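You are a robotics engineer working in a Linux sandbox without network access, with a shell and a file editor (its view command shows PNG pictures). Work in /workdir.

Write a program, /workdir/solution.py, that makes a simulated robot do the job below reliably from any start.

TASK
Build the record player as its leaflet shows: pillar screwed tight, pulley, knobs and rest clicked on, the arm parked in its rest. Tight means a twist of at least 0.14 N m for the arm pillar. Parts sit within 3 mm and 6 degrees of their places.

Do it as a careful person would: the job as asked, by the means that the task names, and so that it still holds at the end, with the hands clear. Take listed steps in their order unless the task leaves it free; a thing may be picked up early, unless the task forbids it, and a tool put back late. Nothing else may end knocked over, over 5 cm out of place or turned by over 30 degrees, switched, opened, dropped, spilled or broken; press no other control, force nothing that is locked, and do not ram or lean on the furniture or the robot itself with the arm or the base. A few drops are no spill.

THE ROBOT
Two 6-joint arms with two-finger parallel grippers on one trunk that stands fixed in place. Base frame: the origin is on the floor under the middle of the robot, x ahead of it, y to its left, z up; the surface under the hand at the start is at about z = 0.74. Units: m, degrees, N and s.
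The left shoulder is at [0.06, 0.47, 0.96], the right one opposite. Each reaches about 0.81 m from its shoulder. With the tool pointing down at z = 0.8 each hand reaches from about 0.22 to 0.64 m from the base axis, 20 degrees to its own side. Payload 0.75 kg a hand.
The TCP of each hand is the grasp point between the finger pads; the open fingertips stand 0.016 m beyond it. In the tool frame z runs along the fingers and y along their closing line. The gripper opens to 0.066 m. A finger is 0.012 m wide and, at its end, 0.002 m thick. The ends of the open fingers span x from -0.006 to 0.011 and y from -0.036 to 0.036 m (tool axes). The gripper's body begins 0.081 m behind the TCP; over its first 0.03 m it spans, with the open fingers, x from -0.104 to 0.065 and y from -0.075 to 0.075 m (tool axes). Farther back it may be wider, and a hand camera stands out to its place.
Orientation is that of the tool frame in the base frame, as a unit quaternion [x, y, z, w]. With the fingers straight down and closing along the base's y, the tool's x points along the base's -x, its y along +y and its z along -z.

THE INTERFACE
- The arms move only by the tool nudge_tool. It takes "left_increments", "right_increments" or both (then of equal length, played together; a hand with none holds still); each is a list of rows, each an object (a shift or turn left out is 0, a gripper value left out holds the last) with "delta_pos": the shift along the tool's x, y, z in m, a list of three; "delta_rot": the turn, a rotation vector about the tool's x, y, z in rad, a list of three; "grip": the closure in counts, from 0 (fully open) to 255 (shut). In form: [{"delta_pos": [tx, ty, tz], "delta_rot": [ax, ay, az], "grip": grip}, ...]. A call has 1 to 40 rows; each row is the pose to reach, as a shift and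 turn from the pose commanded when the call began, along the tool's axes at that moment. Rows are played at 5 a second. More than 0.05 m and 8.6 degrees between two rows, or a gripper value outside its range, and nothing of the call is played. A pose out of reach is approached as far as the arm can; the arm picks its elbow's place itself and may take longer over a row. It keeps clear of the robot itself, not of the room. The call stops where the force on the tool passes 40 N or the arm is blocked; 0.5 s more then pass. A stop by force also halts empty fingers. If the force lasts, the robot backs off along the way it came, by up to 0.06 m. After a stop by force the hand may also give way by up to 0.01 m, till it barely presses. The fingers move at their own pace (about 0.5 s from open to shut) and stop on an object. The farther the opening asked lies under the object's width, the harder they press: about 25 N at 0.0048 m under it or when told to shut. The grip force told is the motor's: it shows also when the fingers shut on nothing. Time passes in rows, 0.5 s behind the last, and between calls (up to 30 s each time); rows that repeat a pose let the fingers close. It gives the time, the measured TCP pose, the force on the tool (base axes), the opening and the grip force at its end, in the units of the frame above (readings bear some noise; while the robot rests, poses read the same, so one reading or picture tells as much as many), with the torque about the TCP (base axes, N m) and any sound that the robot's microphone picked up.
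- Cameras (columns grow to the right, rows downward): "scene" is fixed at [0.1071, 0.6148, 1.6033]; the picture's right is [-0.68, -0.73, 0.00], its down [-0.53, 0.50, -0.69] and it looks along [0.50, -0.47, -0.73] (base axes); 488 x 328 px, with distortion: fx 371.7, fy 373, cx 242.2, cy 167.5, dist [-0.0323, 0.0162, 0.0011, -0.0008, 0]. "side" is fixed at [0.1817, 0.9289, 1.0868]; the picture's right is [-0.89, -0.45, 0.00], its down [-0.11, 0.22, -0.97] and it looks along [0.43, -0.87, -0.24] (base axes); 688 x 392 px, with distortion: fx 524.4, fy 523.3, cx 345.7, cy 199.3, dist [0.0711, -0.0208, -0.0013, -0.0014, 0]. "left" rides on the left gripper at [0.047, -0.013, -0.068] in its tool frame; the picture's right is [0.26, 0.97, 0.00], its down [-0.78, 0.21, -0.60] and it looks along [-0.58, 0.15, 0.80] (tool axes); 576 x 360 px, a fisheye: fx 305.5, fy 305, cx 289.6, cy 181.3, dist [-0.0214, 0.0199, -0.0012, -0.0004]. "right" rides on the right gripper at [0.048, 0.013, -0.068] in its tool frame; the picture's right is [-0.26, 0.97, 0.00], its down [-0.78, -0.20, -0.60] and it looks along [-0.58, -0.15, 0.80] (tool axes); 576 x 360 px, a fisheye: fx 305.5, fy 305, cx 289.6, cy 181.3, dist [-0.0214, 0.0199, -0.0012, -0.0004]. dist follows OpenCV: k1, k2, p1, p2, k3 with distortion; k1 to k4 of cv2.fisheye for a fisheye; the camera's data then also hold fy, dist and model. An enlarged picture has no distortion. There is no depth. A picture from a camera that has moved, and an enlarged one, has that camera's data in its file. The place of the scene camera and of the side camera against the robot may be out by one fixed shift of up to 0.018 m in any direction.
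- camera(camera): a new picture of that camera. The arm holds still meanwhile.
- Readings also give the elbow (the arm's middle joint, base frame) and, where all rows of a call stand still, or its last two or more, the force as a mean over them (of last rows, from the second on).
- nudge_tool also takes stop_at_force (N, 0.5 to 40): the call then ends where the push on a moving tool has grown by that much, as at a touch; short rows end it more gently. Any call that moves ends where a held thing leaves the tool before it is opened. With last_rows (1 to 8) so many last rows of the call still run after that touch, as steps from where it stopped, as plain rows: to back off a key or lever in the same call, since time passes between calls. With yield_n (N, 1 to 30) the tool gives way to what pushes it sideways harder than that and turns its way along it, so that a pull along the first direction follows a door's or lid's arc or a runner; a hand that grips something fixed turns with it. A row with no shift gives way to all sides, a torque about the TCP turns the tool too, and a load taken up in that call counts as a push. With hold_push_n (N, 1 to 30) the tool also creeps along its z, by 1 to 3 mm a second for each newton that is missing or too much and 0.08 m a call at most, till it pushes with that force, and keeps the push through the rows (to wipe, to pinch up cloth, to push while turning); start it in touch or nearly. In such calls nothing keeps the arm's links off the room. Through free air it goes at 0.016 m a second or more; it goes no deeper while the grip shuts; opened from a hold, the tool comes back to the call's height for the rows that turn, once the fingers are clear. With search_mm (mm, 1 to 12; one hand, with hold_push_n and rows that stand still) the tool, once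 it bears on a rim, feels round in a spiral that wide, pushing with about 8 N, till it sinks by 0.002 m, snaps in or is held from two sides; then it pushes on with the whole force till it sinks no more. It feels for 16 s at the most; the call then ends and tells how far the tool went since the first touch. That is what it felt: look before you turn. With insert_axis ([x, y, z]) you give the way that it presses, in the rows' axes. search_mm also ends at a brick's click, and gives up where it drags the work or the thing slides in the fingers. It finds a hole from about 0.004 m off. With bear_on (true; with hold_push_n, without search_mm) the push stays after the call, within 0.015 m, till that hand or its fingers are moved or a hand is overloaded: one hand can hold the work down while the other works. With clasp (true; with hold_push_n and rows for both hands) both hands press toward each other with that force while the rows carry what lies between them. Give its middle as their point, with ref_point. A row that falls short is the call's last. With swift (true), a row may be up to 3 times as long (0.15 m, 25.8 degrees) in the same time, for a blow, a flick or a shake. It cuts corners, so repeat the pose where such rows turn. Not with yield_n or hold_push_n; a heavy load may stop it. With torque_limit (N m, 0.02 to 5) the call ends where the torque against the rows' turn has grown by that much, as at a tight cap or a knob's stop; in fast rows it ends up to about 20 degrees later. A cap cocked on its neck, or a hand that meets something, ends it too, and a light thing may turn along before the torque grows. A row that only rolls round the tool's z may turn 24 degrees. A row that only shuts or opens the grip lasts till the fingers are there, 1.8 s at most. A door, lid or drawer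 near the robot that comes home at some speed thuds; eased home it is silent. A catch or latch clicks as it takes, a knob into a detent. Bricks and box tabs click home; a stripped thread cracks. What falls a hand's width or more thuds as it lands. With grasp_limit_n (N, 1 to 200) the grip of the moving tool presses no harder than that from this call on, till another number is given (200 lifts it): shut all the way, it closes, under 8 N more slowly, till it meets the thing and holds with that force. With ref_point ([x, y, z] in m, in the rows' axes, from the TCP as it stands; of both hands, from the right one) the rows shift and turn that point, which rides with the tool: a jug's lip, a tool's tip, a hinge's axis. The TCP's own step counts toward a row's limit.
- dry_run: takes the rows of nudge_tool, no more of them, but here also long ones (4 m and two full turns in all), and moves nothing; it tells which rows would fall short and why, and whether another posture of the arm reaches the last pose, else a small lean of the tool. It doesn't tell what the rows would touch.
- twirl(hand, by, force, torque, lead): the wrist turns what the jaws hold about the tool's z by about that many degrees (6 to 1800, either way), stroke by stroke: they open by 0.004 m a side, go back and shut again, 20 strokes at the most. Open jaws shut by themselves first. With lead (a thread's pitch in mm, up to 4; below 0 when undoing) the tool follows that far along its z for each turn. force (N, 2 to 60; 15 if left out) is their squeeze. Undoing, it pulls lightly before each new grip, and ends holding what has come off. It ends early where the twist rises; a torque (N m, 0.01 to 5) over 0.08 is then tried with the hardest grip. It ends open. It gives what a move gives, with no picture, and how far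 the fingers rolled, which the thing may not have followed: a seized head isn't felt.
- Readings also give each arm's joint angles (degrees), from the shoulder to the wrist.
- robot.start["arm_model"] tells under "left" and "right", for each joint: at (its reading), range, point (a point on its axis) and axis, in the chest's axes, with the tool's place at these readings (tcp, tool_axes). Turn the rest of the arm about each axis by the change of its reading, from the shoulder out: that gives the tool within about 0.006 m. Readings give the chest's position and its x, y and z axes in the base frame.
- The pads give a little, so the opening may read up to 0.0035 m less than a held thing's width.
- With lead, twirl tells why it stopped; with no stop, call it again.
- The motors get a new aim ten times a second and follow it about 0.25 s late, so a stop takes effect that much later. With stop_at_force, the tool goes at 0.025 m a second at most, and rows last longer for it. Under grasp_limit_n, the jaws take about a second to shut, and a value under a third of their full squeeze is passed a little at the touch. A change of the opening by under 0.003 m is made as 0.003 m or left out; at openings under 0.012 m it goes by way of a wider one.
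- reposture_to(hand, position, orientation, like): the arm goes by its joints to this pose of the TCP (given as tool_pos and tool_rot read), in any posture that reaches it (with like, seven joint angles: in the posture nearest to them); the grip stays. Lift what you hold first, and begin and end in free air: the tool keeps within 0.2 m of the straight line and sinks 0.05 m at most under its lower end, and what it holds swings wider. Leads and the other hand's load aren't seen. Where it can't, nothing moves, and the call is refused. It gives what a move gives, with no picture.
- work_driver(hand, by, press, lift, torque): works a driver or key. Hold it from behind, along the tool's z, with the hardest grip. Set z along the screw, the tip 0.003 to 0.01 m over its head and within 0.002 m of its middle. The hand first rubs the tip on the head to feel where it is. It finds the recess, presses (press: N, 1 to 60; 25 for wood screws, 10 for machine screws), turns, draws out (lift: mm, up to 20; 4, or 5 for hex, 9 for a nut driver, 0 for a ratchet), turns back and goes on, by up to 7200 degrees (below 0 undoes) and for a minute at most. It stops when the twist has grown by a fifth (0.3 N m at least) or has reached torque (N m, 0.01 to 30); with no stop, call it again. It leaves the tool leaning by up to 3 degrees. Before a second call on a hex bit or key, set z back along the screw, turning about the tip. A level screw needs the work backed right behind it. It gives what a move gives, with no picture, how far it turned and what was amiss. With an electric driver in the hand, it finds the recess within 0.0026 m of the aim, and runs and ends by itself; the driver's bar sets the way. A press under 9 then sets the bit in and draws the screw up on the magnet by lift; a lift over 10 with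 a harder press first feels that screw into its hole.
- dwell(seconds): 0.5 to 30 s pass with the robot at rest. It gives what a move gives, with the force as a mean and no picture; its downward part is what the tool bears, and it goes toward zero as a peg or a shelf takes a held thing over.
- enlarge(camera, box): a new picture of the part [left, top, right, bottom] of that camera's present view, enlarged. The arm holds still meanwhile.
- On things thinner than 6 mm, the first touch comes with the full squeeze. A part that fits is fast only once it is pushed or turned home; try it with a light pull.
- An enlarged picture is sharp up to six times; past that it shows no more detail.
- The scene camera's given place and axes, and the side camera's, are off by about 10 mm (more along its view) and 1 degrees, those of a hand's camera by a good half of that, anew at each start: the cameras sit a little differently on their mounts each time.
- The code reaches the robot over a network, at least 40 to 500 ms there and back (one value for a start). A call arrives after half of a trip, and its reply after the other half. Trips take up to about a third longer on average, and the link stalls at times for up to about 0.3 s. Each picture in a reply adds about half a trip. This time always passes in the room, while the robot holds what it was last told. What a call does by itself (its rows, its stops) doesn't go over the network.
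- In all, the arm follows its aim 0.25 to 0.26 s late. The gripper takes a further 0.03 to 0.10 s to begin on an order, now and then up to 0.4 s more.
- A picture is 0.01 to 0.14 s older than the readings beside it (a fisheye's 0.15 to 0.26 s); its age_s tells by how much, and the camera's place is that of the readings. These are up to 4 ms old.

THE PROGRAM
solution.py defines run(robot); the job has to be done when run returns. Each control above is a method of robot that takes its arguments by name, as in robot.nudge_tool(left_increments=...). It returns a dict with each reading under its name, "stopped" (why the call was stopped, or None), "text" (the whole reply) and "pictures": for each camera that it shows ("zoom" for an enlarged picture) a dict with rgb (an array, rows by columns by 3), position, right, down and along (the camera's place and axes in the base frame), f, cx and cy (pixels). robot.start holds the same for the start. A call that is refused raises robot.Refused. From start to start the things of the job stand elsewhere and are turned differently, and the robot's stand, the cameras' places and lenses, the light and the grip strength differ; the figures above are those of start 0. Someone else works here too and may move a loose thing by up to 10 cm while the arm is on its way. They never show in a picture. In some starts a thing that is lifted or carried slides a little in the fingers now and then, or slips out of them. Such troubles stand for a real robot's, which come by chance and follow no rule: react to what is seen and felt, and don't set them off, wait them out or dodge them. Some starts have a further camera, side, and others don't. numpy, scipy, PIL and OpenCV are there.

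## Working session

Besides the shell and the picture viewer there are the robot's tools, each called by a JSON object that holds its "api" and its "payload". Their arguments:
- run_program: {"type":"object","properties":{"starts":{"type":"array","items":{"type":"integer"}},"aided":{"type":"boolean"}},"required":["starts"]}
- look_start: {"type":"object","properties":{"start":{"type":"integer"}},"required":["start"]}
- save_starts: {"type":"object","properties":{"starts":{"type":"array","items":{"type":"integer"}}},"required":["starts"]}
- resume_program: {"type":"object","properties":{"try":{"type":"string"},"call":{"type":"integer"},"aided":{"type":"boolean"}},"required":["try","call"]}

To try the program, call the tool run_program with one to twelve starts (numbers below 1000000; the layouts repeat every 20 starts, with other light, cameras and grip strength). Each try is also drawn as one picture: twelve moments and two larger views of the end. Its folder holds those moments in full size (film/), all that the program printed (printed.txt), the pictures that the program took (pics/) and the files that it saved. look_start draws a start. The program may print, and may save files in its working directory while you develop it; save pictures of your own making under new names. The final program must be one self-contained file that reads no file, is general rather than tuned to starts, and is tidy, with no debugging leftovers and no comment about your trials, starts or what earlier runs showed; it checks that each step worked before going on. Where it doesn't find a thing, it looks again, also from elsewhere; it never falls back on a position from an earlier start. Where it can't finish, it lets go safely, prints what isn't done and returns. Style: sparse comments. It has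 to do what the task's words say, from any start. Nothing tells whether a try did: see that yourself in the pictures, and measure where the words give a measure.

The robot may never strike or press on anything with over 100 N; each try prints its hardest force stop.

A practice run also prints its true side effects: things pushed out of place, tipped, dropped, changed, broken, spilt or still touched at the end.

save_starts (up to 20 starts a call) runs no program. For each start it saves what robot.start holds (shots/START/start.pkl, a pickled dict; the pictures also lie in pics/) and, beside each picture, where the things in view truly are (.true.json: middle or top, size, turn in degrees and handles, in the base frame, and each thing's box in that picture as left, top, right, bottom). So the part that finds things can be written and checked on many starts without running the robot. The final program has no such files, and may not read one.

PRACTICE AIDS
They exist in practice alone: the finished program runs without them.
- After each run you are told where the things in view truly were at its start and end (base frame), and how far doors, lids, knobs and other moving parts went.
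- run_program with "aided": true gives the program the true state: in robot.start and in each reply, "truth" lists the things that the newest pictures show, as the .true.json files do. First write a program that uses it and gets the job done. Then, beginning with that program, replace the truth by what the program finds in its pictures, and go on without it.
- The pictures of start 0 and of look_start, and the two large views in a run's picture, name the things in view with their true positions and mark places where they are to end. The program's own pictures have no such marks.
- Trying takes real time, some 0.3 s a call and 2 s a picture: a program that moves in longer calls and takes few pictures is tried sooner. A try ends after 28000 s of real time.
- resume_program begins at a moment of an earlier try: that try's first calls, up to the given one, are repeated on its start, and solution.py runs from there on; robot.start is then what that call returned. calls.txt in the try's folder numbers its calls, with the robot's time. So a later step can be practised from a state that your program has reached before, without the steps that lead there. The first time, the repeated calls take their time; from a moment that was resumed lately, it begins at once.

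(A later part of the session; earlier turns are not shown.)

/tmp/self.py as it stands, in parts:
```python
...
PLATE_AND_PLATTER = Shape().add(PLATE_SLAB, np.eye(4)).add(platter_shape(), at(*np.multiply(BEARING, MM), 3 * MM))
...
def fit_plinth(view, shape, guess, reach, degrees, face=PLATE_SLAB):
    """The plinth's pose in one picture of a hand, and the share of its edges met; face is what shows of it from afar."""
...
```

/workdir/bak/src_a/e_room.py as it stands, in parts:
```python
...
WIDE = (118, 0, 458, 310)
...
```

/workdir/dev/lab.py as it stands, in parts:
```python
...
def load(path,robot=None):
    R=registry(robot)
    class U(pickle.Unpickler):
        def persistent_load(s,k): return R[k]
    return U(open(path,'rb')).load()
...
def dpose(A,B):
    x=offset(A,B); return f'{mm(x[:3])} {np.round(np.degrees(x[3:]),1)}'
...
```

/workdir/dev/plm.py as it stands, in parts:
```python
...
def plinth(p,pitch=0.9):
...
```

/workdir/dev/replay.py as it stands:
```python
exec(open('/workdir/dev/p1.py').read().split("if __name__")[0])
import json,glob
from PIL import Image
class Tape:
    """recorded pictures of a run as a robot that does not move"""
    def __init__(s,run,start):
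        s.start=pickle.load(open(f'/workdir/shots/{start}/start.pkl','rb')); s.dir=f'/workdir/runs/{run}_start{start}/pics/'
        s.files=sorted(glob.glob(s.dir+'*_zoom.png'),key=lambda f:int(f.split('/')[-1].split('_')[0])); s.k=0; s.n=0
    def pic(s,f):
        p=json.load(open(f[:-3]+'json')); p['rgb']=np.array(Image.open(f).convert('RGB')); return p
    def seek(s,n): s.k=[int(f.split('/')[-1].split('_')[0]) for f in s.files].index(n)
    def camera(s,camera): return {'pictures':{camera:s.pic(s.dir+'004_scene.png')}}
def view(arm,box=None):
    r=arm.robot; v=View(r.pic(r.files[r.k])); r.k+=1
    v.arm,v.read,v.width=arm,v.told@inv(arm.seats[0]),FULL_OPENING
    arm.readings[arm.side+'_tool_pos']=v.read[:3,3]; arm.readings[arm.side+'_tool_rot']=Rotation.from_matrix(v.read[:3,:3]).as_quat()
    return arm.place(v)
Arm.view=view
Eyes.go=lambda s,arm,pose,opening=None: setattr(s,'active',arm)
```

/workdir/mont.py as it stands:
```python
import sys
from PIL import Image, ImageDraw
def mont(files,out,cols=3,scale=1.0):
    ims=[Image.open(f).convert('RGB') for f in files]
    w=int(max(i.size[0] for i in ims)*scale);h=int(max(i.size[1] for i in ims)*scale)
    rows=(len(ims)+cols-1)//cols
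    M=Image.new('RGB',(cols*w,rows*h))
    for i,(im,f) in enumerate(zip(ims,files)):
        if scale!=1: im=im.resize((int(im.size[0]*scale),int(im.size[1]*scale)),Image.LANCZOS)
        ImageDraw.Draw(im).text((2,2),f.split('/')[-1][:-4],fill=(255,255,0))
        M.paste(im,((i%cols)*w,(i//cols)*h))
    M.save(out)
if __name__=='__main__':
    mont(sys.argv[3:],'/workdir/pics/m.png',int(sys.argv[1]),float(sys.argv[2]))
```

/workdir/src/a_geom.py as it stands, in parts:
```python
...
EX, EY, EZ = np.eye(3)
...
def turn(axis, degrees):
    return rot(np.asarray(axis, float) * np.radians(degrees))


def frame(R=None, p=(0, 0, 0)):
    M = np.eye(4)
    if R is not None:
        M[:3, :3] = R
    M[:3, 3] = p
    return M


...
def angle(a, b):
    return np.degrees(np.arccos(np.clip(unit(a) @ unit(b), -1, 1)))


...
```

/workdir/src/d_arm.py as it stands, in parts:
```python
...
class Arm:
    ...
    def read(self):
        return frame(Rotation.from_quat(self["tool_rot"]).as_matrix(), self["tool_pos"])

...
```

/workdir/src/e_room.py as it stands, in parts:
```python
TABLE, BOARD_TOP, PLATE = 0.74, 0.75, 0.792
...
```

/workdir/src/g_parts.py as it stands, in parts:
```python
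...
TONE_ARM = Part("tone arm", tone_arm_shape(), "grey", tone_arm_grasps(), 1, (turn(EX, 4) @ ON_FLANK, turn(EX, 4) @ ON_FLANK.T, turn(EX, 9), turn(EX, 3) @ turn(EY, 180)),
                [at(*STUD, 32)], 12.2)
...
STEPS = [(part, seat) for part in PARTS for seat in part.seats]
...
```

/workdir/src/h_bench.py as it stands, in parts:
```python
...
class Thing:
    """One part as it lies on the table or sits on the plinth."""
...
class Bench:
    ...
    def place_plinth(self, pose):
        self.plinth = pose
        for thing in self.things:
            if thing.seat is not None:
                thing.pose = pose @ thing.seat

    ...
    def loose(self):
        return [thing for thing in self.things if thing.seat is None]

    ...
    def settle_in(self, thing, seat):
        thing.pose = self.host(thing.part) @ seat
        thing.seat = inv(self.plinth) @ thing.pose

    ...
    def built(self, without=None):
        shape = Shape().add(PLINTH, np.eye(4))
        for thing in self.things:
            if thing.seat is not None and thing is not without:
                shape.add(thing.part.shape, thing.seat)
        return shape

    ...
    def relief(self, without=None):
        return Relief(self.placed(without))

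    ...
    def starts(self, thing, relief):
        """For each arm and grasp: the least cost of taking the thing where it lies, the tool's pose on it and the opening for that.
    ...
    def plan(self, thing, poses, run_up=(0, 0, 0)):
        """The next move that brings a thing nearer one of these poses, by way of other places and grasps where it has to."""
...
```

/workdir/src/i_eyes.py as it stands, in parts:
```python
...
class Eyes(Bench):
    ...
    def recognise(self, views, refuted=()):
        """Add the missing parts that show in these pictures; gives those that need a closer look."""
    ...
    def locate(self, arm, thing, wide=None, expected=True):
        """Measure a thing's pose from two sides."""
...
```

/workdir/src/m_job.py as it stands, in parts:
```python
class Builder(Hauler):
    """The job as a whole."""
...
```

View /workdir/pics/m.png

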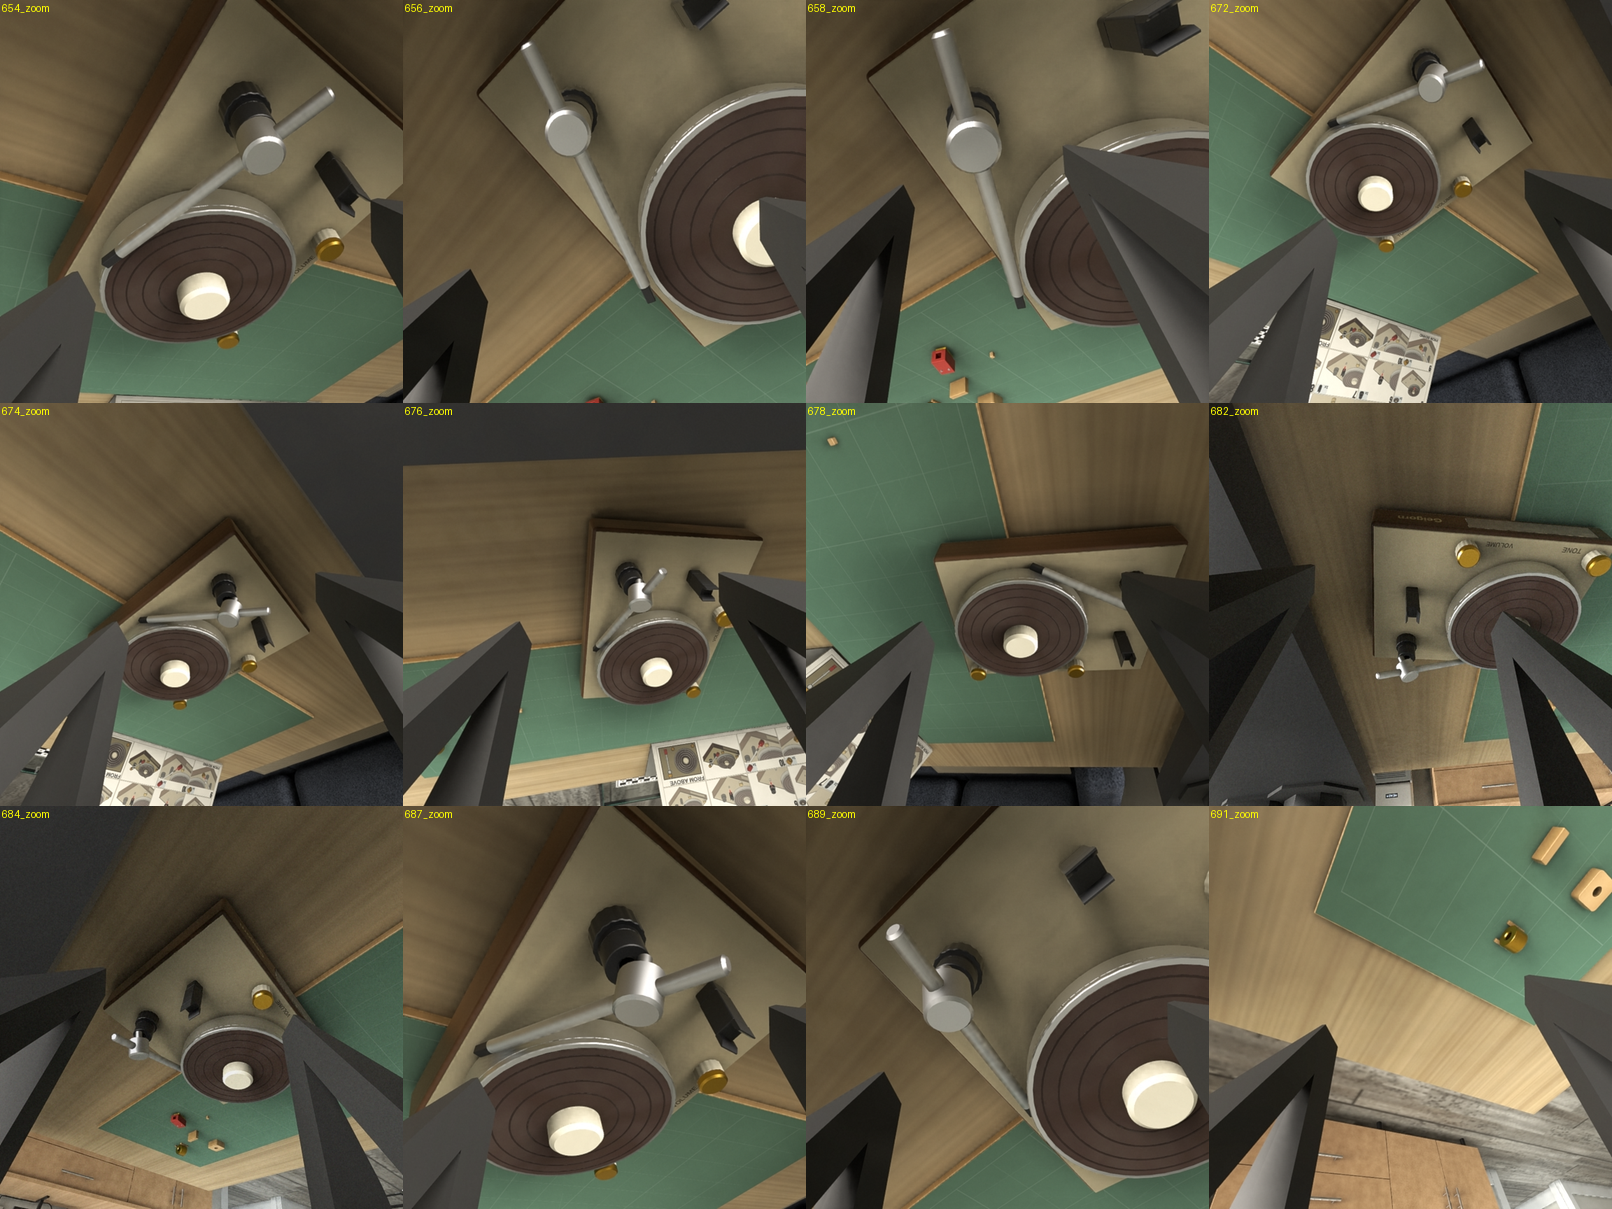

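```bash
cd /workdir && cat > /tmp/r2.py <<'E'
exec(open('/workdir/dev/replay.py').read())
import os; os.makedirs('/tmp/rp',exist_ok=True); os.chdir('/tmp/rp')
def L(*a): print(*a)
r=Tape('042',253); b=Builder(r)
cal=pickle.load(open('/tmp/cal253.pkl','rb'))
for a,c in zip(b.arms,cal): a.offsets,a.seat_error,a.green=c
b.board=cal[2]
b.plinth=frame(turn(EZ,173),(0.377,0.014,PLATE))
for part,seat in STEPS[:7]:
    t=Thing(part,None); b.things.append(t); b.settle_in(t,seat)
print([t.part.name for t in b.things])
arm=b.arms[1]
r.seek(672); v=arm.view(WIDE)
pose,met=fit_plinth(v,b.built(),b.plinth,0.15,25,PLATE_AND_PLATTER); print(met,dpose(b.plinth,pose)); b.place_plinth(pose)
views=[arm.view(WIDE) for _ in range(3)]+[b.arms[0].view(WIDE) for _ in range(2)]
for f in (672,674,676,678,682,684,687,689):
    p=json.load(open(r.dir+'%d_zoom.json'%f)); print(f,p['position'],p.get('camera'))
d=b.recognise(views); print(d,[t.part.name for t in b.loose()])
pickle.dump((b.plinth,[(t.part.name,t.pose) for t in b.loose()]),open('/tmp/s253.pkl','wb'))
E
time python /tmp/r2.py 2>&1 | tail -30; cat dev/lab.py; cat src/e_room.py
```

```text
['pulley', 'idler wheel', 'knob', 'knob', 'platter', 'pillar', 'arm rest']
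0.7639250223590925 [ 3.6  0.9 -3. ] [-0.   2.3  1.3]
672 [0.2539, -0.1048, 1.0827] None
674 [0.1828, -0.1835, 1.0498] None
676 [0.1504, -0.0939, 1.0589] None
678 [0.3545, -0.2169, 1.0444] None
682 [0.2793, 0.218, 1.0405] None
684 [0.1899, 0.1819, 1.034] None
687 [0.2081, -0.1234, 0.9827] None
689 [0.2683, 0.0377, 1.0144] None
red []
brass []
grey [(' arm', np.float32(0.66), 1), (' arm', np.float32(0.54), 2), (' arm', np.float32(0.53), 2), (' arm', np.float32(0.41), 1)]
 found tone arm [313.1 -27.9 790.3] tilt 92 0.66 2
[<__main__.Thing object at 0x7fe44f95d790>] ['tone arm']
exec(open('/workdir/dev/dv.py').read())
import io,traceback
G=globals()
def truth(robot,r=None):
    o={}
    for t in (r or robot.start).get('truth',[]): o.setdefault(t['name'],[]).append(t)
    return o
def pack(v):
    d={k:x for k,x in v.__dict__.items() if k not in('_tones','blockers','rgb')}; d['jpg']=cv2.imencode('.png',v.rgb)[1]; return d
def unpack(d):
    v=View.__new__(View); v.__dict__.update(d); v.rgb=cv2.imdecode(d['jpg'],1); v._tones={}; v._paints=None
    v.blockers=[(s,v.tool,0.5*MM) for s in finger_solids(v.width)] if 'tool' in d else []; return v
def layout(i):
    seen={}
    for f in glob.glob(f'/workdir/shots/{i%20}/pics/*.true.json'):
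        for t in json.load(open(f))['things']: seen[(t['name'],tuple(t['centre']))]=t
    return list(seen.values())
def start_no():
    try: return int(os.getcwd().split('start')[-1].split('_')[0])
    except Exception: return None
LOG=[None]
def L(*a):
    if LOG[0] is None: LOG[0]=open('log.txt','a')
    print(*a,file=LOG[0],flush=True)
class Spy:
    def __init__(s,robot,n=0): s.robot,s.n,s.start,s.Refused,s.truth,s.t=robot,n,robot.start,robot.Refused,{},0
    def __getattr__(s,name):
        def f(**kw):
            try: r=getattr(s.robot,name)(**kw)
            except s.Refused as e: L('   REFUSED',name,e); raise
            s.n+=1; s.t=r.get('t',s.t); s.last=r
            s.truth.update(truth(None,r))
            opt={k:(len(v) if 'increments' in k else v) for k,v in kw.items()}
            open('texts.txt','a').write(f'--- {s.n} {name} {opt}\n{r.get("text")}\n')
            return r
        return f
def registry(robot):
    R={k:v for k,v in G.items() if isinstance(v,(type,Part,Shape)) and (not isinstance(v,type) or v.__module__==Part.__module__)}
    R.update({k+'.shape':v.shape for k,v in G.items() if isinstance(v,Part)}); R['robot']=robot; return R
def save(job,path):
    ids={id(v):k for k,v in registry(job.robot).items()}
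    class P(pickle.Pickler):
        def persistent_id(s,o): return ids.get(id(o))
    View.__getstate__=lambda v:{**v.__dict__,'_tones':{},'_paints':None}
    P(open(path,'wb'),2).dump(job)
def load(path,robot=None):
    R=registry(robot)
    class U(pickle.Unpickler):
        def persistent_load(s,k): return R[k]
    return U(open(path,'rb')).load()
def checkpoint(job,tag):
    save(job,f'ck_{job.robot.n}.pkl'); L(f'== CK {tag} call {job.robot.n} t {job.robot.t:.0f} cpu {time.process_time():.0f} mem {__import__("resource").getrusage(0).ru_maxrss//1024}')
PICS=[]
def show(view,items,text=''):
    k=len(glob.glob('v_*.jpg')); im=draw(view,items,1,f'{k} {text}'); cv2.imwrite('v_%03d.jpg'%k,im[:,:,::-1],[1,88]); return k
def mm(x): return np.round(np.asarray(x)*1000,1)
def dpose(A,B):
    x=offset(A,B); return f'{mm(x[:3])} {np.round(np.degrees(x[3:]),1)}'
def verdict(b):
    T=b.robot.truth
    if 'player plinth' not in T: return
    p=T['player plinth'][0]; L('TRUTH',{k:[(t['centre'],t['yaw'],t['tilt']) for t in v] for k,v in T.items()})
TABLE, BOARD_TOP, PLATE = 0.74, 0.75, 0.792
PLINTH, BOARD = plinth_shape(), board_shape()
STAND = box_shape((-100, 200), (-650, 650), (700, 885))
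LEAFLET = box_shape((-520, -90), (195, 360), (-10, 260))


class Trouble(Exception):
    """A step did not go as it should."""


class Lost(Trouble):
    """A thing is not where it was."""

    def __init__(self, thing):
        super().__init__(f"the {thing.part.name} is no longer there")
        self.thing = thing


class Stuck(Trouble):
    """No grasp gets a thing to where it belongs."""

    def __init__(self, thing):
        super().__init__(f"there is no way to take the {thing.part.name}")
        self.thing = thing


def ensure(stopped):
    if stopped:
        raise Trouble(stopped)


class Relief:
    """The height of everything on the table, as a map."""
    CELL, LOW, SIZE = 1.0 * MM, np.array([0.05, -0.8]), (950, 1600)

    def __init__(self, placed):
        self.height = np.full(self.SIZE, TABLE, np.float32)
        for shape, pose in placed:
            for solid in shape.solids:
                self.lay(solid, pose)
        self._grown = {}

    def lay(self, solid, pose):
        corners = apply(pose, solid.corners)
        cells = (corners[:, :2] - self.LOW) / self.CELL
        low, high = (np.clip(c, 0, self.SIZE).astype(int) for c in (cells.min(0), cells.max(0) + 2))
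        x, y = (self.LOW[k] + np.arange(low[k], high[k]) * self.CELL for k in (0, 1))
        top, bottom = np.full((len(x), len(y)), 9.0), np.zeros((len(x), len(y)))
        for plane in solid.planes @ inv(pose):
            z = -(plane[0] * x[:, None] + plane[1] * y + plane[3]) / (plane[2] if abs(plane[2]) > 1e-6 else 1e-6)
            if plane[2] > -1e-6:
                top = np.minimum(top, z)
            else:
                bottom = np.maximum(bottom, z)
        patch = self.height[low[0]:high[0], low[1]:high[1]]
        patch[:] = np.maximum(patch, np.where(top >= bottom, top, 0))

    def under(self, points, radius=0.0):
        """The greatest height within a radius of each point."""
        k = 2 * round(radius / self.CELL) + 1
        if k not in self._grown:
            self._grown[k] = cv2.dilate(self.height, cv2.getStructuringElement(cv2.MORPH_ELLIPSE if k < 12 else cv2.MORPH_RECT, (k, k)))
        cells = np.clip(np.round((np.asarray(points)[..., :2] - self.LOW) / self.CELL).astype(int), 0, np.array(self.SIZE) - 1)
        return self._grown[k][cells[..., 0], cells[..., 1]]

    def clearance(self, poses, cloud, radius=0.0):
        points = cloud @ np.swapaxes(poses[..., :3, :3], -1, -2) + poses[..., None, :3, 3]
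        return (points[..., 2] - self.under(points, radius)).min(-1)

    def hides(self, points, eyes):
        """Whether something stands between points just over the ground and eyes."""
        lines = points[..., None, :] + unit(eyes - points)[..., None, :] * np.arange(0.012, 0.12, 0.005)[:, None]
        return (lines[..., 2] < self.under(lines, 3 * MM)).any(-1)

    def meets(self, eye, ray, above):
        """The place on the ground where a line of sight comes down to some height above it."""
        line = eye + ray * np.arange(0.05, 0.8, 0.002)[:, None]
        point = line[np.argmax(line[:, 2] < self.under(line) + above)]
        return np.r_[point[:2], self.under(point)]

    def crowding(self, poses, opening):
        """A cost for how near the hand comes to anything at these poses; infinite where it would touch."""
        fine, wide = (self.clearance(poses, finger_cloud(opening), radius) for radius in (2 * MM, 5 * MM))
        coarse = self.clearance(poses, body_cloud(opening), 9 * MM)
        cost = np.maximum(0, 1 - coarse / 0.02) + np.interp(fine / MM, (0, 1, 3), (5, 0.7, 0)) + 1.5 * (wide < 0)
        return np.where((fine > 0) & (coarse > 4 * MM), cost, np.inf)


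def lowest(poses, cloud):
    return (poses[..., 2, :3] @ cloud.T).min(-1) + poses[..., 2, 3]


def raised(arm, pose, cloud, level):
    """The pose lifted until the cloud is above a level, and drawn in as far as the arm's reach asks."""
    pose = shifted(pose, EZ * max(0, level - lowest(pose, cloud)))
    wrist = pose[:3, 3] - HAND * pose[:3, 2] - arm.shoulder
    out = norm(wrist[:2]) - np.sqrt((0.583 if arm.load and arm.load.part is PLATTER else 0.597) ** 2 - wrist[2] ** 2)
    return shifted(pose, -max(0, out) * unit(wrist * (1, 1, 0)))


def route(arm, goal, cloud, relief, floor):
    """Poses that go up, across and down to a goal, no higher than it takes."""
    for level in np.arange(floor, 0.96, 0.02):
        across = [raised(arm, M, cloud, level) for M in arm.sweep(*(raised(arm, pose, cloud, level) for pose in (arm.pose, goal)))]
        if relief.clearance(np.array(across), cloud, 0.02).min() > 0.022:
            break
    poses = [arm.pose]
    for pose in across + [goal]:
        if max(np.divide(apart(poses[-1], pose), (0.5 * MM, 0.2))) > 1:
            poses += straight(poses[-1], pose, 0.035, 7.5)
    return poses[1:] or [goal]


def viewpoints(arm, point, distance, tilts=range(-10, 50, 10), yaws=range(-135, 136, 15)):
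    """Tool poses that show a point above the fingertips, with the tilt and yaw of each."""
    tilt, yaw = np.array(list(itertools.product(tilts, yaws)), float).T
    mount = arm.mount
    ray = mount[:3, :3] @ unit((0, -0.27, 1))
    poses = np.tile(np.eye(4), (len(tilt), 1, 1))
    poses[:, :3, :3] = spin(2, heading(point - arm.shoulder)) @ spin(1, -tilt) @ spin(2, yaw) @ DOWN
    poses[:, :3, 3] = point - poses[:, :3, :3] @ (mount[:3, 3] + distance * ray)
    return poses, tilt, yaw
real	0m13.472s
user	0m14.932s
sys	0m0.094s
```

```bash
cd /workdir && cat > /tmp/r3.py <<'E'
exec(open('/tmp/r2.py').read())
t=b.loose()[0]
def loc(n,expected):
    r.seek(n)
    try: b.locate(b.arms[1],t,expected=expected); print('  ->',mm(t.middle),'tilt',angle(t.pose[:3,2],EZ),'tube',t.pose[:3,1],'rel',dpose(b.plinth@TONE_ARM.seats[0],t.pose))
    except Lost as e: print(e)
    try: b.plan(t,(b.plinth@TONE_ARM.seats[0])[None],b.plinth[:3,:3]@TONE_ARM.run_up)
    except Stuck as e: print(e); print(np.isfinite(b.starts(t,b.relief(t))[0]).sum(1))
loc(687,False)
loc(693,True)
loc(701,True)
E
rm -f /tmp/rp/v_*; time python /tmp/r3.py 2>&1 | tail -22; python mont.py 3 0.8 /tmp/rp/v_*.jpg; grep -n "def tone_arm_shape" -A14 src/c_shapes.py;  grep -n "def pillar_shape" -A10 src/c_shapes.py
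```

```text
672 [0.2539, -0.1048, 1.0827] None
674 [0.1828, -0.1835, 1.0498] None
676 [0.1504, -0.0939, 1.0589] None
678 [0.3545, -0.2169, 1.0444] None
682 [0.2793, 0.218, 1.0405] None
684 [0.1899, 0.1819, 1.034] None
687 [0.2081, -0.1234, 0.9827] None
689 [0.2683, 0.0377, 1.0144] None
red []
brass []
grey [(' arm', np.float32(0.66), 1), (' arm', np.float32(0.54), 2), (' arm', np.float32(0.53), 2), (' arm', np.float32(0.41), 1)]
 found tone arm [313.1 -27.9 790.3] tilt 92 0.66 0
[<__main__.Thing object at 0x7fc7df51d850>] ['tone arm']
locate tone arm 0.34 [-45.9  18.9 -11.2] [ -7.9 145.1 -11.1] [1, 2]
the tone arm is no longer there
plan tone arm right stage [ 0.477 -0.293  0.761] z90 cost 1.4 1.2 6.5 w8/16 tilt 10 4
locate tone arm 0.69 [-26.9  -2.8  -9.9] [  4.8 -90.1  13.9] [3, 4]
  -> [314.9 -38.3 811.7] tilt 22.21501713281541 tube [-0.864  0.332  0.378] rel [ 8.  -7.7  6.4] [  17.2  -22.4 -103.7]
plan tone arm right goal cost 0.1 0.1 0.0 w22/30 tilt 15 8
locate tone arm 0.43 [-14.6 -97.6   5.4] [-46.6  36.  129.2] [5, 6]
the tone arm is no longer there
plan tone arm right goal cost 0.1 0.1 0.0 w22/30 tilt 15 8
106:def tone_arm_shape():
107-    s = Shape(1.5)
108-    axis = shifted(ALONG_Y, (0, 0, 9.2))
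109-    s.lathe([(11, 0), (11, 18), (10.2, 18.8)], "grey", rings=(0, 1))
110-    s.lathe([(2.8, -12.2), (3.75, -11.2), (3.75, 0)], "grey", rings=(1, 2))
111-    s.lathe([(4, -106.4), (4, -10)], "grey", axis, (0,))
112-    s.lathe([(4, 10), (4, 38.6), (3, 39.6)], "grey", axis, (1,))
113-    s.block((-2.7, 2.7), (-119.4, -106.4), (6.5, 11.9), "grey", pitch=1)
114-    return s
115-
116-
117-def weight_shape():
118-    s = Shape(1)
119-    s.lathe([(11.2, 0), (11.65, 0.4), (11.65, 17.6), (11.2, 18)], "brass", rings=(1, 2))
120-    return bored(s, 5.4, 18)
88:def pillar_shape():
89-    s = Shape(1)
90-    s.lathe([(13.5, 0), (13.5, 13.4)], "black")
91-    s.lathe([(11.05, 13.4), (11.05, 17.9), (11.05, 32)], "black", rings=(1, 2))
92-    return bored(s, 4.4, 32, 5.4)
93-
94-
95-def rest_shape():
96-    s = Shape(1)
97-    s.block((-6.75, 6.75), (-6.75, 6.75), (0, 8.9), "black")
98-    s.block((-6.75, 6.75), (-6.75, 6.75), (8.9, 36.8), "black")
real	0m45.404s
user	0m46.639s
sys	0m0.168s
```

View /workdir/pics/m.png

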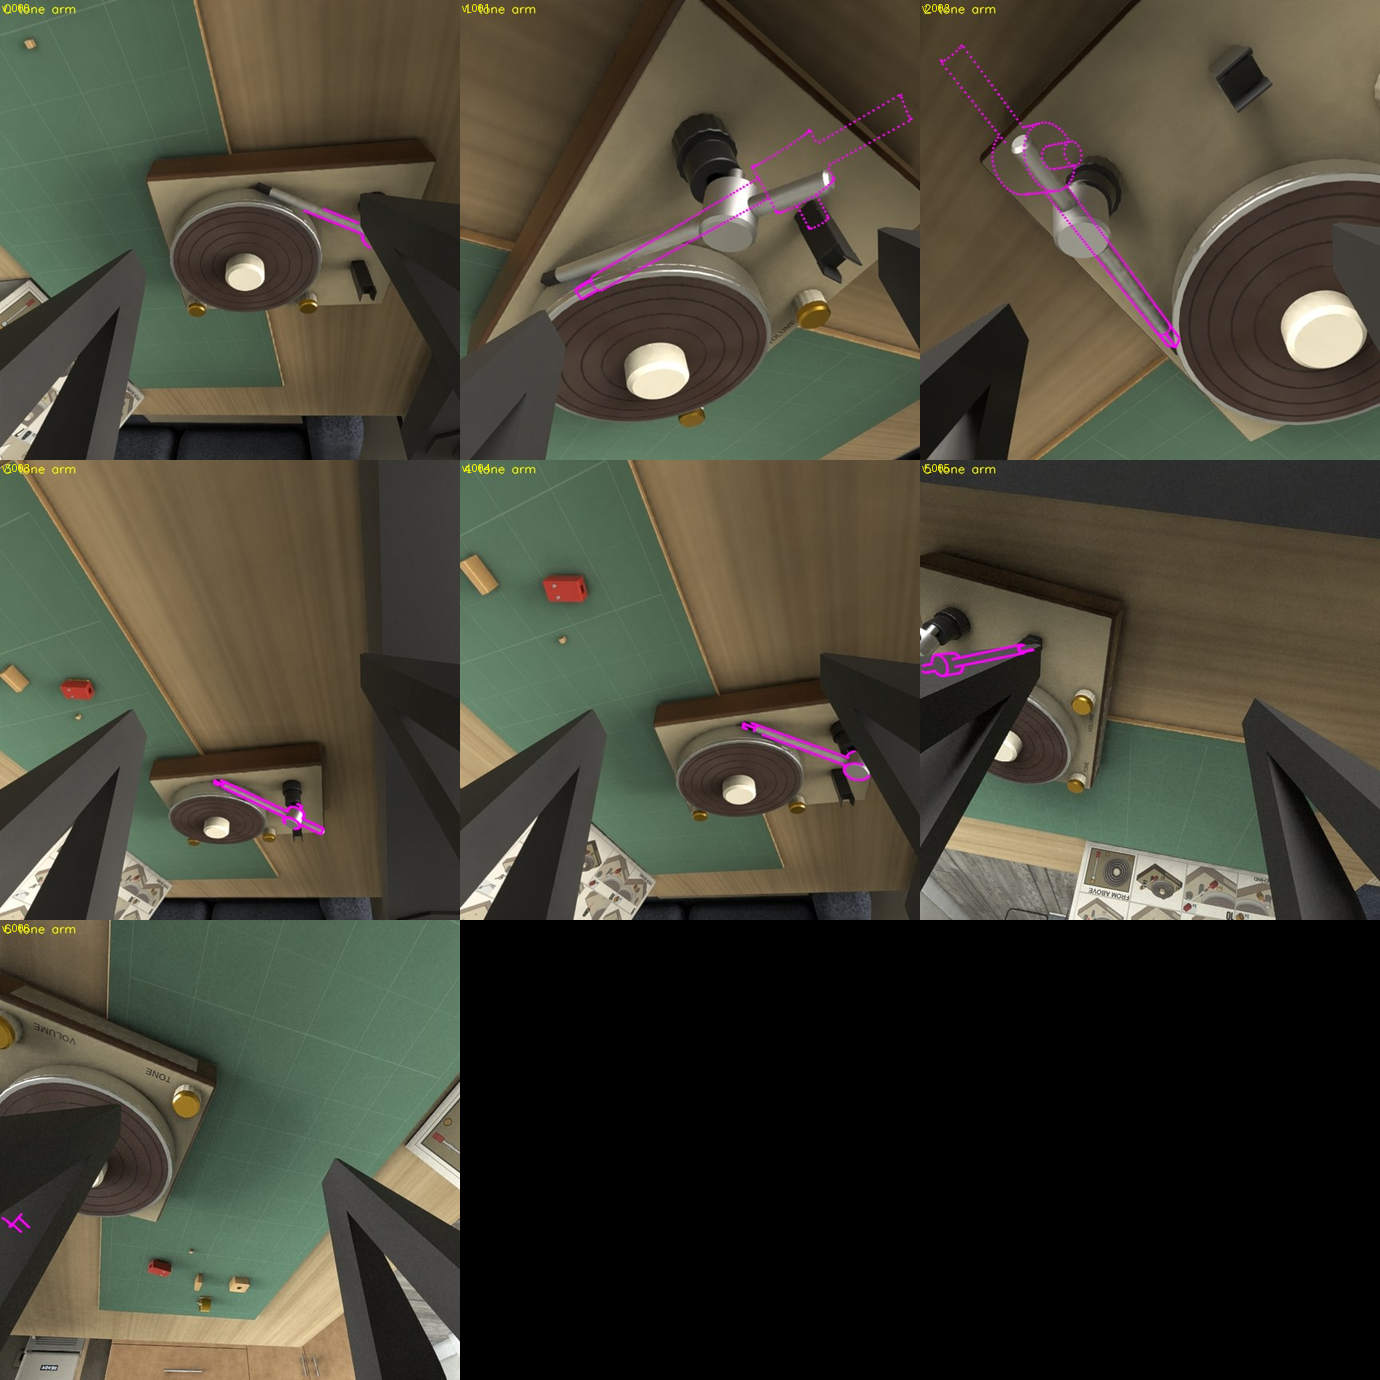

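```bash
cd /workdir && cat src/b_vision.py
```

```text
# Colours as seen from the board's green: log red/green, log blue/green, and their scatter.
HUES = {"green": (0, 0, 0.07), "wood": (0.42, -0.12, 0.07), "cream": (0.33, -0.01, 0.04), "grey": (0.26, 0.14, 0.07),
        "brown": (0.47, 0.08, 0.05), "red": (1.15, 0, 0.22), "brass": (0.45, -0.85, 0.22)}


class View:
    """A picture with its lens and the camera's pose."""

    def __init__(self, picture, pose=None):
        self.rgb = np.asarray(picture["rgb"])
        self.focal = np.array([picture["f"], picture.get("fy", picture["f"])], float)
        self.centre = np.array([picture["cx"], picture["cy"]], float)
        self.model = picture.get("model")
        self.dist = np.array(picture.get("dist", [0] * 5), float)
        u, _, v = np.linalg.svd(np.array([picture[k] for k in ("right", "down", "along")], float).T)
        self.told = frame(u @ v, picture["position"])
        self.pose = self.told if pose is None else pose
        self.blockers, self.green, self._paints = [], None, None

    def pixel(self, X):
        xy = X[..., :2]
        k = self.dist
        if self.model == "fisheye":
            r = norm(xy, axis=-1, keepdims=True) + 1e-12
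            t = np.arctan2(r, X[..., 2:])
            xy = xy / r * t * np.polyval([k[3], k[2], k[1], k[0], 1], t * t)
        else:
            xy = xy / np.maximum(X[..., 2:], 1e-4)
            if self.model:
                r2 = np.minimum((xy * xy).sum(-1, keepdims=True), 2)
                xy = xy * (1 + r2 * (k[0] + r2 * k[1]))
        return xy * self.focal + self.centre

    def project(self, points):
        return self.pixel((np.asarray(points) - self.pose[:3, 3]) @ self.pose[:3, :3])

    def ray(self, uv):
        """The line of sight through a pixel of a picture without distortion."""
        return self.pose[:3, :3] @ unit(np.r_[(uv - self.centre) / self.focal, 1])

    def inside(self, uv, margin=2):
        h, w = self.rgb.shape[:2]
        return (uv[..., 0] > margin) & (uv[..., 0] < w - 1 - margin) & (uv[..., 1] > margin) & (uv[..., 1] < h - 1 - margin)

    @functools.lru_cache(14)
    def tones(self, blur):
        r, g, b = cv2.split(np.log(cv2.GaussianBlur(self.rgb.astype(np.float32), (0, 0), 0.6) + 20))
        return cv2.GaussianBlur(np.dstack([0.5 * (r + g + b), 1.3 * (r - g), 1.3 * (b - g)]), (0, 0), np.sqrt(blur ** 2 - 0.36))

    @functools.lru_cache(3)
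    def grain(self, blur):
        """The direction of the edges near each pixel, as a vector at twice their angle."""
        gy, gx = np.gradient(self.tones(1.0), axis=(0, 1))
        xx, yy, xy = (gx * gx).sum(2), (gy * gy).sum(2), (gx * gy).sum(2)
        field = np.dstack([xx - yy, 2 * xy]) / (xx + yy + 0.04 ** 2)[..., None]
        return cv2.GaussianBlur(field, (0, 0), blur) * np.hypot(1, blur / 1.6)

    def hues(self):
        """For each pixel: the logs of red over green, of blue over green, and of green."""
        r, g, b = cv2.split(np.log(cv2.GaussianBlur(self.rgb.astype(np.float32), (0, 0), 1) + 4))
        return np.dstack([r - g, b - g, g])

    def paints(self):
        """For each paint, how much each pixel shows it (0 to 255); "open" is where nothing known is in the way."""
        if self._paints is None:
            hues = self.hues() - self.green.astype(np.float32)
            odds = {name: np.exp(-((hues[..., 0] - a) ** 2 + (hues[..., 1] - b) ** 2) / (2 * s * s)) / s for name, (a, b, s) in HUES.items()}
            total = sum(odds.values()) + 1e-3
            maps = {name: odd / total for name, odd in odds.items()}
            dark, glare = np.clip(-(hues[..., 2] + 0.15) / 0.4, 0, 1), np.clip((self.rgb[..., 0] - np.float32(205)) / 25, 0, 1)
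            maps.update(cream=maps["cream"] + maps["grey"] * glare, black=maps["grey"] * dark, pale=maps["grey"] * (1 - dark), open=np.ones_like(dark))
            self._paints = {name: np.uint8(255 * m) for name, m in maps.items()}
            self.block(self.blockers)
        return self._paints

    def block(self, blockers):
        """Note things (solid, pose, margin) that hide what lies behind them."""
        if blockers is not self.blockers:
            self.blockers = self.blockers + blockers
        if self._paints is not None:
            free = self._paints["open"].copy()
            for solid, pose, _ in blockers:
                corners = apply(inv(self.pose) @ pose, solid.corners)
                ahead, behind = corners[corners[:, 2] > 0.01, None], corners[corners[:, 2] <= 0.01]
                if solid.paint not in ("brown", "cream") and len(ahead):
                    cuts = ahead + (behind - ahead) * (ahead[..., 2:] - 0.01) / (ahead - behind)[..., 2:]
                    pixels = self.pixel(np.vstack([ahead[:, 0], cuts.reshape(-1, 3)]))
                    outline = cv2.convexHull(pixels.clip(-3e4, 3e4).astype(np.int32))
                    cv2.fillConvexPoly(free, outline, 0)
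                    cv2.polylines(free, [outline], True, 0, 3 if solid.paint else 13)
            self._paints = {name: m & free for name, m in self._paints.items()}

    def only(self, paint):
        """The same view with nothing but one paint in it."""
        view = copy.copy(self)
        view.rgb = np.dstack([20 + self.paints()[paint] // 6] * 3)
        return view


def sample(image, uv, border=cv2.BORDER_REPLICATE):
    flat = uv.reshape(len(uv), -1, 2).astype(np.float32)
    out = cv2.remap(image, flat[..., 0], flat[..., 1], cv2.INTER_LINEAR, borderMode=border)
    return out.reshape(uv.shape[:-1] + image.shape[2:])


class Solid:
    """A convex body."""

    def __init__(self, corners, paint=None):
        hull = ConvexHull(corners)
        self.corners = np.asarray(corners)[hull.vertices]
        self.planes = hull.equations[np.unique(np.round(hull.equations, 5), axis=0, return_index=True)[1]]
        self.paint = paint

    def hides(self, eye, points, grow=-0.12 * MM):
        n, d = self.planes[:, :3], self.planes[:, 3] - grow
        start, slope = n @ eye + d, (points - eye) @ n.T
        t = -start / np.where(np.abs(slope) < 1e-12, 1e-12, slope)
        enter = np.where(slope < 0, t, 0).max(1)
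        return np.maximum(enter, 0) < np.where(slope >= 0, t, 1).min(1).clip(max=1)

    def gap(self, points):
        return (points @ self.planes[:, :3].T + self.planes[:, 3]).max(-1)


class Shape:
    """A rigid thing as convex solids and the edges that show on it; built in mm."""

    def __init__(self, pitch=1.5):
        self.pitch = pitch
        self.solids, self.limbs = [], []
        self.points, self.tangents = np.zeros((0, 3)), np.zeros((0, 3))
        self.facing = np.zeros((0, 3))

    def _edge(self, points, tangents, at, facing=(0, 0, 0)):
        at = np.eye(4) if at is None else at
        self.points = np.vstack([self.points, apply(at, points) * MM])
        self.tangents = np.vstack([self.tangents, tangents @ at[:3, :3].T])
        self.facing = np.vstack([self.facing, np.broadcast_to(facing, points.shape) @ at[:3, :3].T])

    def line(self, a, b, at=None, pitch=None, facing=(0, 0, 0)):
        a, b = np.array(a, float), np.array(b, float)
        n = max(2, int(norm(b - a) / (pitch or self.pitch) + 0.37))
        t = (np.arange(n)[:, None] + 0.5) / n
        self._edge(a + t * (b - a), np.tile(unit(b - a), (n, 1)), at, facing)

    def outline(self, corners, at=None, pitch=None):
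        for a, b in zip(corners, np.roll(corners, 1, 0)):
            self.line(a, b, at, pitch)

    def ring(self, r, z, at=None, facing=0, pitch=None):
        n = max(14, int(2 * np.pi * r / (pitch or self.pitch)))
        a = (np.arange(n) + 0.5) * 2 * np.pi / n
        c, s = np.cos(a), np.sin(a)
        self._edge(np.c_[r * c, r * s, z + 0 * a], np.c_[-s, c, 0 * a], at, (0, 0, facing))

    def lathe(self, profile, paint, at=None, rings=None, pitch=None):
        """A convex body of revolution through the (radius, height) points."""
        at = np.eye(4) if at is None else at
        a = np.arange(24) * np.pi / 12
        self.solids.append(Solid(apply(at, np.vstack([np.c_[r * np.cos(a), r * np.sin(a), z + 0 * a] for r, z in profile])) * MM, paint))
        for i in range(len(profile)) if rings is None else rings:
            self.ring(*profile[i], at, pitch=pitch)
        for (r0, z0), (r1, z1) in zip(profile, profile[1:]):
            n = int(abs(z1 - z0) / (pitch or self.pitch) + 0.37)
            if n > 1:
                t = (np.arange(n) + 0.5) / n
                self.limbs.append((frame(at[:3, :3], at[:3, 3] * MM), (r0 + t * (r1 - r0)) * MM, (z0 + t * (z1 - z0)) * MM))

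    def block(self, x, y, z, paint, at=None, edges=True, pitch=None):
        corners = np.array(list(itertools.product(x, y, z)), float)
        self.solids.append(Solid(apply(np.eye(4) if at is None else at, corners) * MM, paint))
        for i, j in itertools.combinations(range(8), 2):
            if edges and i ^ j in (1, 2, 4):
                self.line(corners[i], corners[j], at, pitch)

    def add(self, other, pose):
        """Join another shape, placed at a pose in m."""
        R = pose[:3, :3]
        self.points = np.vstack([self.points, apply(pose, other.points)])
        self.tangents = np.vstack([self.tangents, other.tangents @ R.T])
        self.facing = np.vstack([self.facing, other.facing @ R.T])
        self.solids += [Solid(apply(pose, s.corners), s.paint) for s in other.solids]
        self.limbs += [(pose @ at, r, z) for at, r, z in other.limbs]
        return self

    def around(self, point, radius):
        """The same thing with only its edges near a point."""
        s, keep = copy.copy(self), norm(self.points - point, axis=1) < radius
        s.points, s.tangents, s.facing = self.points[keep], self.tangents[keep], self.facing[keep]
        s.limbs = [(at, r[k], z[k]) for at, r, z in self.limbs for k in [norm(apply(at, np.outer(z, EZ)) - point, axis=1) < radius]]
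        return s

    @property
    def corners(self):
        return np.vstack([s.corners for s in self.solids])

    def layers(self, eyes):
        """For each eye, the solids from back to front."""
        rank = np.zeros((len(eyes), len(self.solids)))
        for (i, a), (j, b) in itertools.permutations(enumerate(self.solids), 2):
            gaps = (b.corners @ a.planes[:, :3].T + a.planes[:, 3]).min(0)
            if gaps.max() > -MM:
                parting = a.planes[gaps.argmax()]
                rank[:, [i, j]] += np.outer(np.sign(eyes @ parting[:3] + parting[3]), (-1, 1))
        return [[self.solids[k] for k in order] for order in rank.argsort(1)]

    def edges(self, eye):
        """Edge samples and their tangents for an eye at this place, and which of them face it."""
        points, tangents = [self.points], [self.tangents]
        for at, r, z in self.limbs:
            e = (eye - at[:3, 3]) @ at[:3, :3]
            half = np.arccos(np.clip(r / (np.hypot(e[0], e[1]) + 1e-9), 0, 1))
            for a in (np.arctan2(e[1], e[0]) + half, np.arctan2(e[1], e[0]) - half):
                points.append(apply(at, np.c_[r * np.cos(a), r * np.sin(a), z]))
                tangents.append(np.where(half[:, None] > 0, at[:3, 2], 0))
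        points = np.vstack(points)
        front = np.ones(len(points), bool)
        front[:len(self.points)] = ((eye - self.points) * self.facing).sum(1) >= 0
        return points, np.vstack(tangents), front


def visible_edges(view, shape, pose):
    """Indices, places, pixels and picture normals of the edge samples that show in a view."""
    to_camera = inv(view.pose) @ pose
    eye = inv(to_camera)[:3, 3]
    points, tangents, front = shape.edges(eye)
    X = apply(to_camera, points)
    uv = view.pixel(X)
    keep = np.flatnonzero(front & view.inside(uv, 3) & (X[:, 2] > 0.01) & (norm(np.cross(unit(points - eye), tangents), axis=1) > 0.15))
    for solid in shape.solids:
        keep = keep[~solid.hides(eye, points[keep])]
    for solid, place, grow in view.blockers:
        to_solid = inv(place) @ pose
        keep = keep[~solid.hides(apply(to_solid, eye), apply(to_solid, points[keep]), grow)]
    along = unit(view.pixel(apply(to_camera, points[keep] + 1e-5 * tangents[keep])) - uv[keep])
    return keep, points[keep], uv[keep], np.c_[-along[:, 1], along[:, 0]]


def find_edges(view, uv, normals, reach, first=False):
    """For each sample, the offset along its normal to the likeliest (or first) picture edge, and that edge's strength."""
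    stride = max(0.5, reach / 12)
    offsets = np.arange(-reach * 1.6, reach * 1.6 + 1e-6, stride)
    image = view.tones(0.8 if reach < 9 else 1.6 if reach < 20 else 3.0)
    sideways = np.c_[normals[:, 1], -normals[:, 0]][:, None] * max(1.5, reach / 6)
    spots = uv[:, None] + offsets[None, :, None] * normals[:, None]
    slope = np.gradient(sum(sample(image, spots + k * sideways) for k in (-1, 0, 1)) / 3, axis=1)
    strength = norm(slope, axis=2) / stride * (1 if reach < 9 else 1.5 if reach < 20 else 2.4)
    a, b, c = strength[:, :-2], strength[:, 1:-1], strength[:, 2:]
    merit = ((b >= a) & (b > c)) * b ** 2 / (b ** 2 + 0.05 ** 2)
    merit *= np.exp(-5 * (np.cumsum(merit ** 2, axis=1) - merit ** 2) if first else -(offsets[1:-1] / reach) ** 2)
    rows, best = np.arange(len(uv)), merit.argmax(1)
    a, b, c = a[rows, best], b[rows, best], c[rows, best]
    fine = np.clip(0.5 * (a - c) / np.minimum(a - 2 * b + c, -1e-9), -0.5, 0.5)
    return offsets[1:-1][best] + fine * stride, (merit.max(1) > 0) * b ** 2 / (b ** 2 + 0.035 ** 2)


def edge_jacobian(view, pose, points, uv, normals):
    to_camera = inv(view.pose) @ pose
    X = apply(to_camera, points)
    shift = np.stack([((view.pixel(X + 1e-6 * axis) - uv) * normals).sum(1) / 1e-6 for axis in to_camera[:3, :3].T], 1)
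    return np.c_[shift, np.cross(points, shift)]


def scan(view, shape, pose, shifts, blur):
    """How well the shape's edges lie on the picture's, for each of many shifts of its pose."""
    _, points, _, n = visible_edges(view, shape, pose)
    if len(points) < 8:
        return np.zeros(len(shifts))
    every = max(1, len(points) // 90)
    points, n = points[::every], n[::every]
    found = sample(view.grain(blur), view.project(apply(pose, points)[None] + shifts[:, None]), cv2.BORDER_CONSTANT)
    return (found * np.c_[n[:, 0] ** 2 - n[:, 1] ** 2, 2 * n[:, 0] * n[:, 1]]).sum(2).mean(1)


def grid(reach, pitch, axes=(EX, EY)):
    ticks = np.arange(-round(reach / pitch), round(reach / pitch) + 1) * pitch
    return np.array(list(itertools.product(ticks, repeat=len(axes)))) @ np.array(axes)


def refine(views, shape, pose, reaches=(9, 6, 4, 3, 2), doubt=(0.05, 20), first=False, anchor=None):
    """Fit a shape's edges to the pictures', straying from the anchor by about doubt (m, degrees). Gives the pose and the share of edges met.
    Each of several pictures may slip a little, as the arm's readings are not exact."""
    anchor, slips = pose if anchor is None else anchor, np.zeros((len(views), 2))
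    scales = np.array([view.focal[0] / norm(pose[:3, 3] - view.pose[:3, 3]) for view in views])
    prior = np.r_[np.broadcast_to(doubt[0], 3), np.radians(np.broadcast_to(doubt[1], 3)), np.repeat(scales, 2) * (0.6 * MM if len(views) > 1 else 1e-6)] ** -2.0
    for reach in reaches:
        found = []
        for k, view in enumerate(views):
            _, points, uv, normals = visible_edges(view, shape, pose)
            if len(points):
                grain = 0.1 * MM * view.focal[0] / norm(apply(pose, points) - view.pose[:3, 3], axis=1)
                worth = min(1, 40 / len(points)) / (grain ** 2 + (0.25 * reach) ** 2)
                J = np.c_[edge_jacobian(view, pose, points, uv, normals), np.kron(np.eye(len(views))[k], normals)]
                found.append((*find_edges(view, uv + slips[k], normals, reach, first), worth, J))
        if not found:
            return pose, 0.0
        offsets, strength, worth, J = (np.concatenate(x) for x in zip(*found))
        x, pull = np.zeros(len(prior)), prior * np.r_[offset(pose, anchor), -slips.ravel()]
        for _ in range(5):
            weights = strength * worth / (1 + ((offsets - J @ x) / (0.35 * reach)) ** 2) ** 2
            x = np.linalg.solve(J.T @ (J * weights[:, None]) + np.diag(prior), J.T @ (weights * offsets) + pull)
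        pose, slips = step(pose, x), slips + x[6:].reshape(-1, 2)
    return pose, float(np.mean(strength * np.exp(-((offsets - J @ x) / max(1, reach / 2)) ** 2 / 2)))


def search(view, shape, pose, doubt):
    """The pose shifted across the line of sight to where the shape shows best."""
    ray = pose[:3, 3] - view.pose[:3, 3]
    across = swing(view.pose[:3, 2], ray) @ view.pose[:3, :2]
    pixel = norm(ray) / view.focal[0]
    blur = 3 if doubt / pixel < 70 else 6
    shifts = grid(doubt, blur * pixel, across.T)
    score = scan(view, shape, pose, shifts, blur) * (1 - 0.15 * (norm(shifts, axis=1) / doubt) ** 2)
    return shifted(pose, shifts[score.argmax()])


def crossing(views, points, fallback, doubt):
    """The point nearest the lines of sight to these points, kept within about a doubt of the fallback."""
    across = [np.eye(3) - np.outer(ray, ray) for ray in (unit(p - view.pose[:3, 3]) for view, p in zip(views, points))]
    weight = (0.3 * MM / doubt) ** 2
    return np.linalg.solve(sum(across) + weight * np.eye(3), sum(Q @ p for Q, p in zip(across, points)) + weight * fallback)


def settle(views, shape, pose, doubt, degrees):
    """Fit a shape that is within 2 or 3 mm of its place. Gives the pose and the share of edges met."""
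    pixel = np.mean([norm(pose[:3, 3] - view.pose[:3, 3]) / view.focal[0] for view in views])
    return refine(views, shape, pose, np.clip(np.array((2.6, 2.2, 1.8, 1.4, 1.1, 0.9, 0.7)) * MM / pixel, (5, 4.5, 4, 3, 3, 2.5, 2), 14), (doubt, degrees))


def track(views, shape, pose, point, doubt, degrees):
    """Find a shape again in close pictures, within a doubt of where a point of it is expected."""
    expected = apply(pose, point)
    seen = [apply(settle([view], shape, search(view, shape, pose, doubt), 0.002, degrees)[0], point) for view in views]
    fits = [settle(views, shape, start, doubt / 3, degrees) for start in (pose, shifted(pose, crossing(views, seen, expected, doubt / 3) - expected))]
    return max(fits, key=lambda fit: fit[1] - 0.05 * (norm(apply(fit[0], point) - expected) / doubt) ** 2)


def on_level(eye, points, level):
    """Where the lines of sight through these points meet a level."""
    return eye + (points - eye) * (level - eye[2]) / (points[..., 2:] - eye[2])


def chart(view, paints, centre, half, cell):
    """The paints of a picture, laid on a level square round a point."""
    x, y = np.meshgrid(*[np.arange(-half, half + 1) * cell] * 2)
    uv = view.project(centre + np.dstack([x, y, 0 * x]))
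    return {paint: sample(view.paints()[paint], uv, cv2.BORDER_CONSTANT) / np.float32(255) for paint in paints}


def match(view, shape, poses, centre, reach):
    """Slide each pose of a shape levelly to where its paints lie best on the picture's. Gives the overlaps and the shifts."""
    eye, corners = view.pose[:3, 3], shape.corners
    extent = np.abs(on_level(eye, corners @ np.swapaxes(poses[:, :3, :3], 1, 2) + poses[:, None, :3, 3], centre[2]) - centre).max()
    cell = np.sqrt(extent * 0.04 * MM)
    half, slide = int(extent / cell) + 5, int(reach / cell)
    own = list({solid.paint for solid in shape.solids})
    maps = chart(view, {"open", "grey", "red", "brass", *own}, centre, half + slide, cell)
    busy = np.dstack([maps["open"], np.minimum(sum(maps[paint] for paint in maps if paint != "open"), 1)])
    scores, shifts = [], []
    for pose, solids in zip(poses, shape.layers(((eye - poses[:, None, :3, 3]) @ poses[:, :3, :3])[:, 0])):
        label = np.zeros((2 * half + 1,) * 2, np.uint8)
        for solid in solids:
            cells = (on_level(eye, apply(pose, solid.corners), centre[2]) - centre)[:, :2] / cell + half
            cv2.fillConvexPoly(label, cv2.convexHull(np.round(cells * 16).astype(np.int32)), own.index(solid.paint) + 1, cv2.LINE_8, 4)
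        inside = (label > 0).astype(np.float32)
        ring = cv2.dilate(inside, np.ones((9, 9))) - inside
        common = sum(cv2.matchTemplate(maps[paint], np.float32(label == k + 1), cv2.TM_CCORR) for k, paint in enumerate(own))
        overlap = 1.15 * common / (cv2.matchTemplate(busy, np.dstack([inside, ring]), cv2.TM_CCORR) + 0.15 * inside.sum())
        row, column = np.unravel_index(overlap.argmax(), overlap.shape)
        scores.append(overlap[row, column])
        shifts.append((cell * (column - slide), cell * (row - slide), 0))
    return np.array(scores), np.array(shifts)
```

```bash
cd /workdir && P=runs/042_start253/pics; python mont.py 6 0.5 $(ls $P/*_zoom.png | awk -F/ '{split($NF,a,"_"); if (a[1]>=693 && a[1]<=775) print}' | sort -V | head -36)
```

```text
(no output)
```

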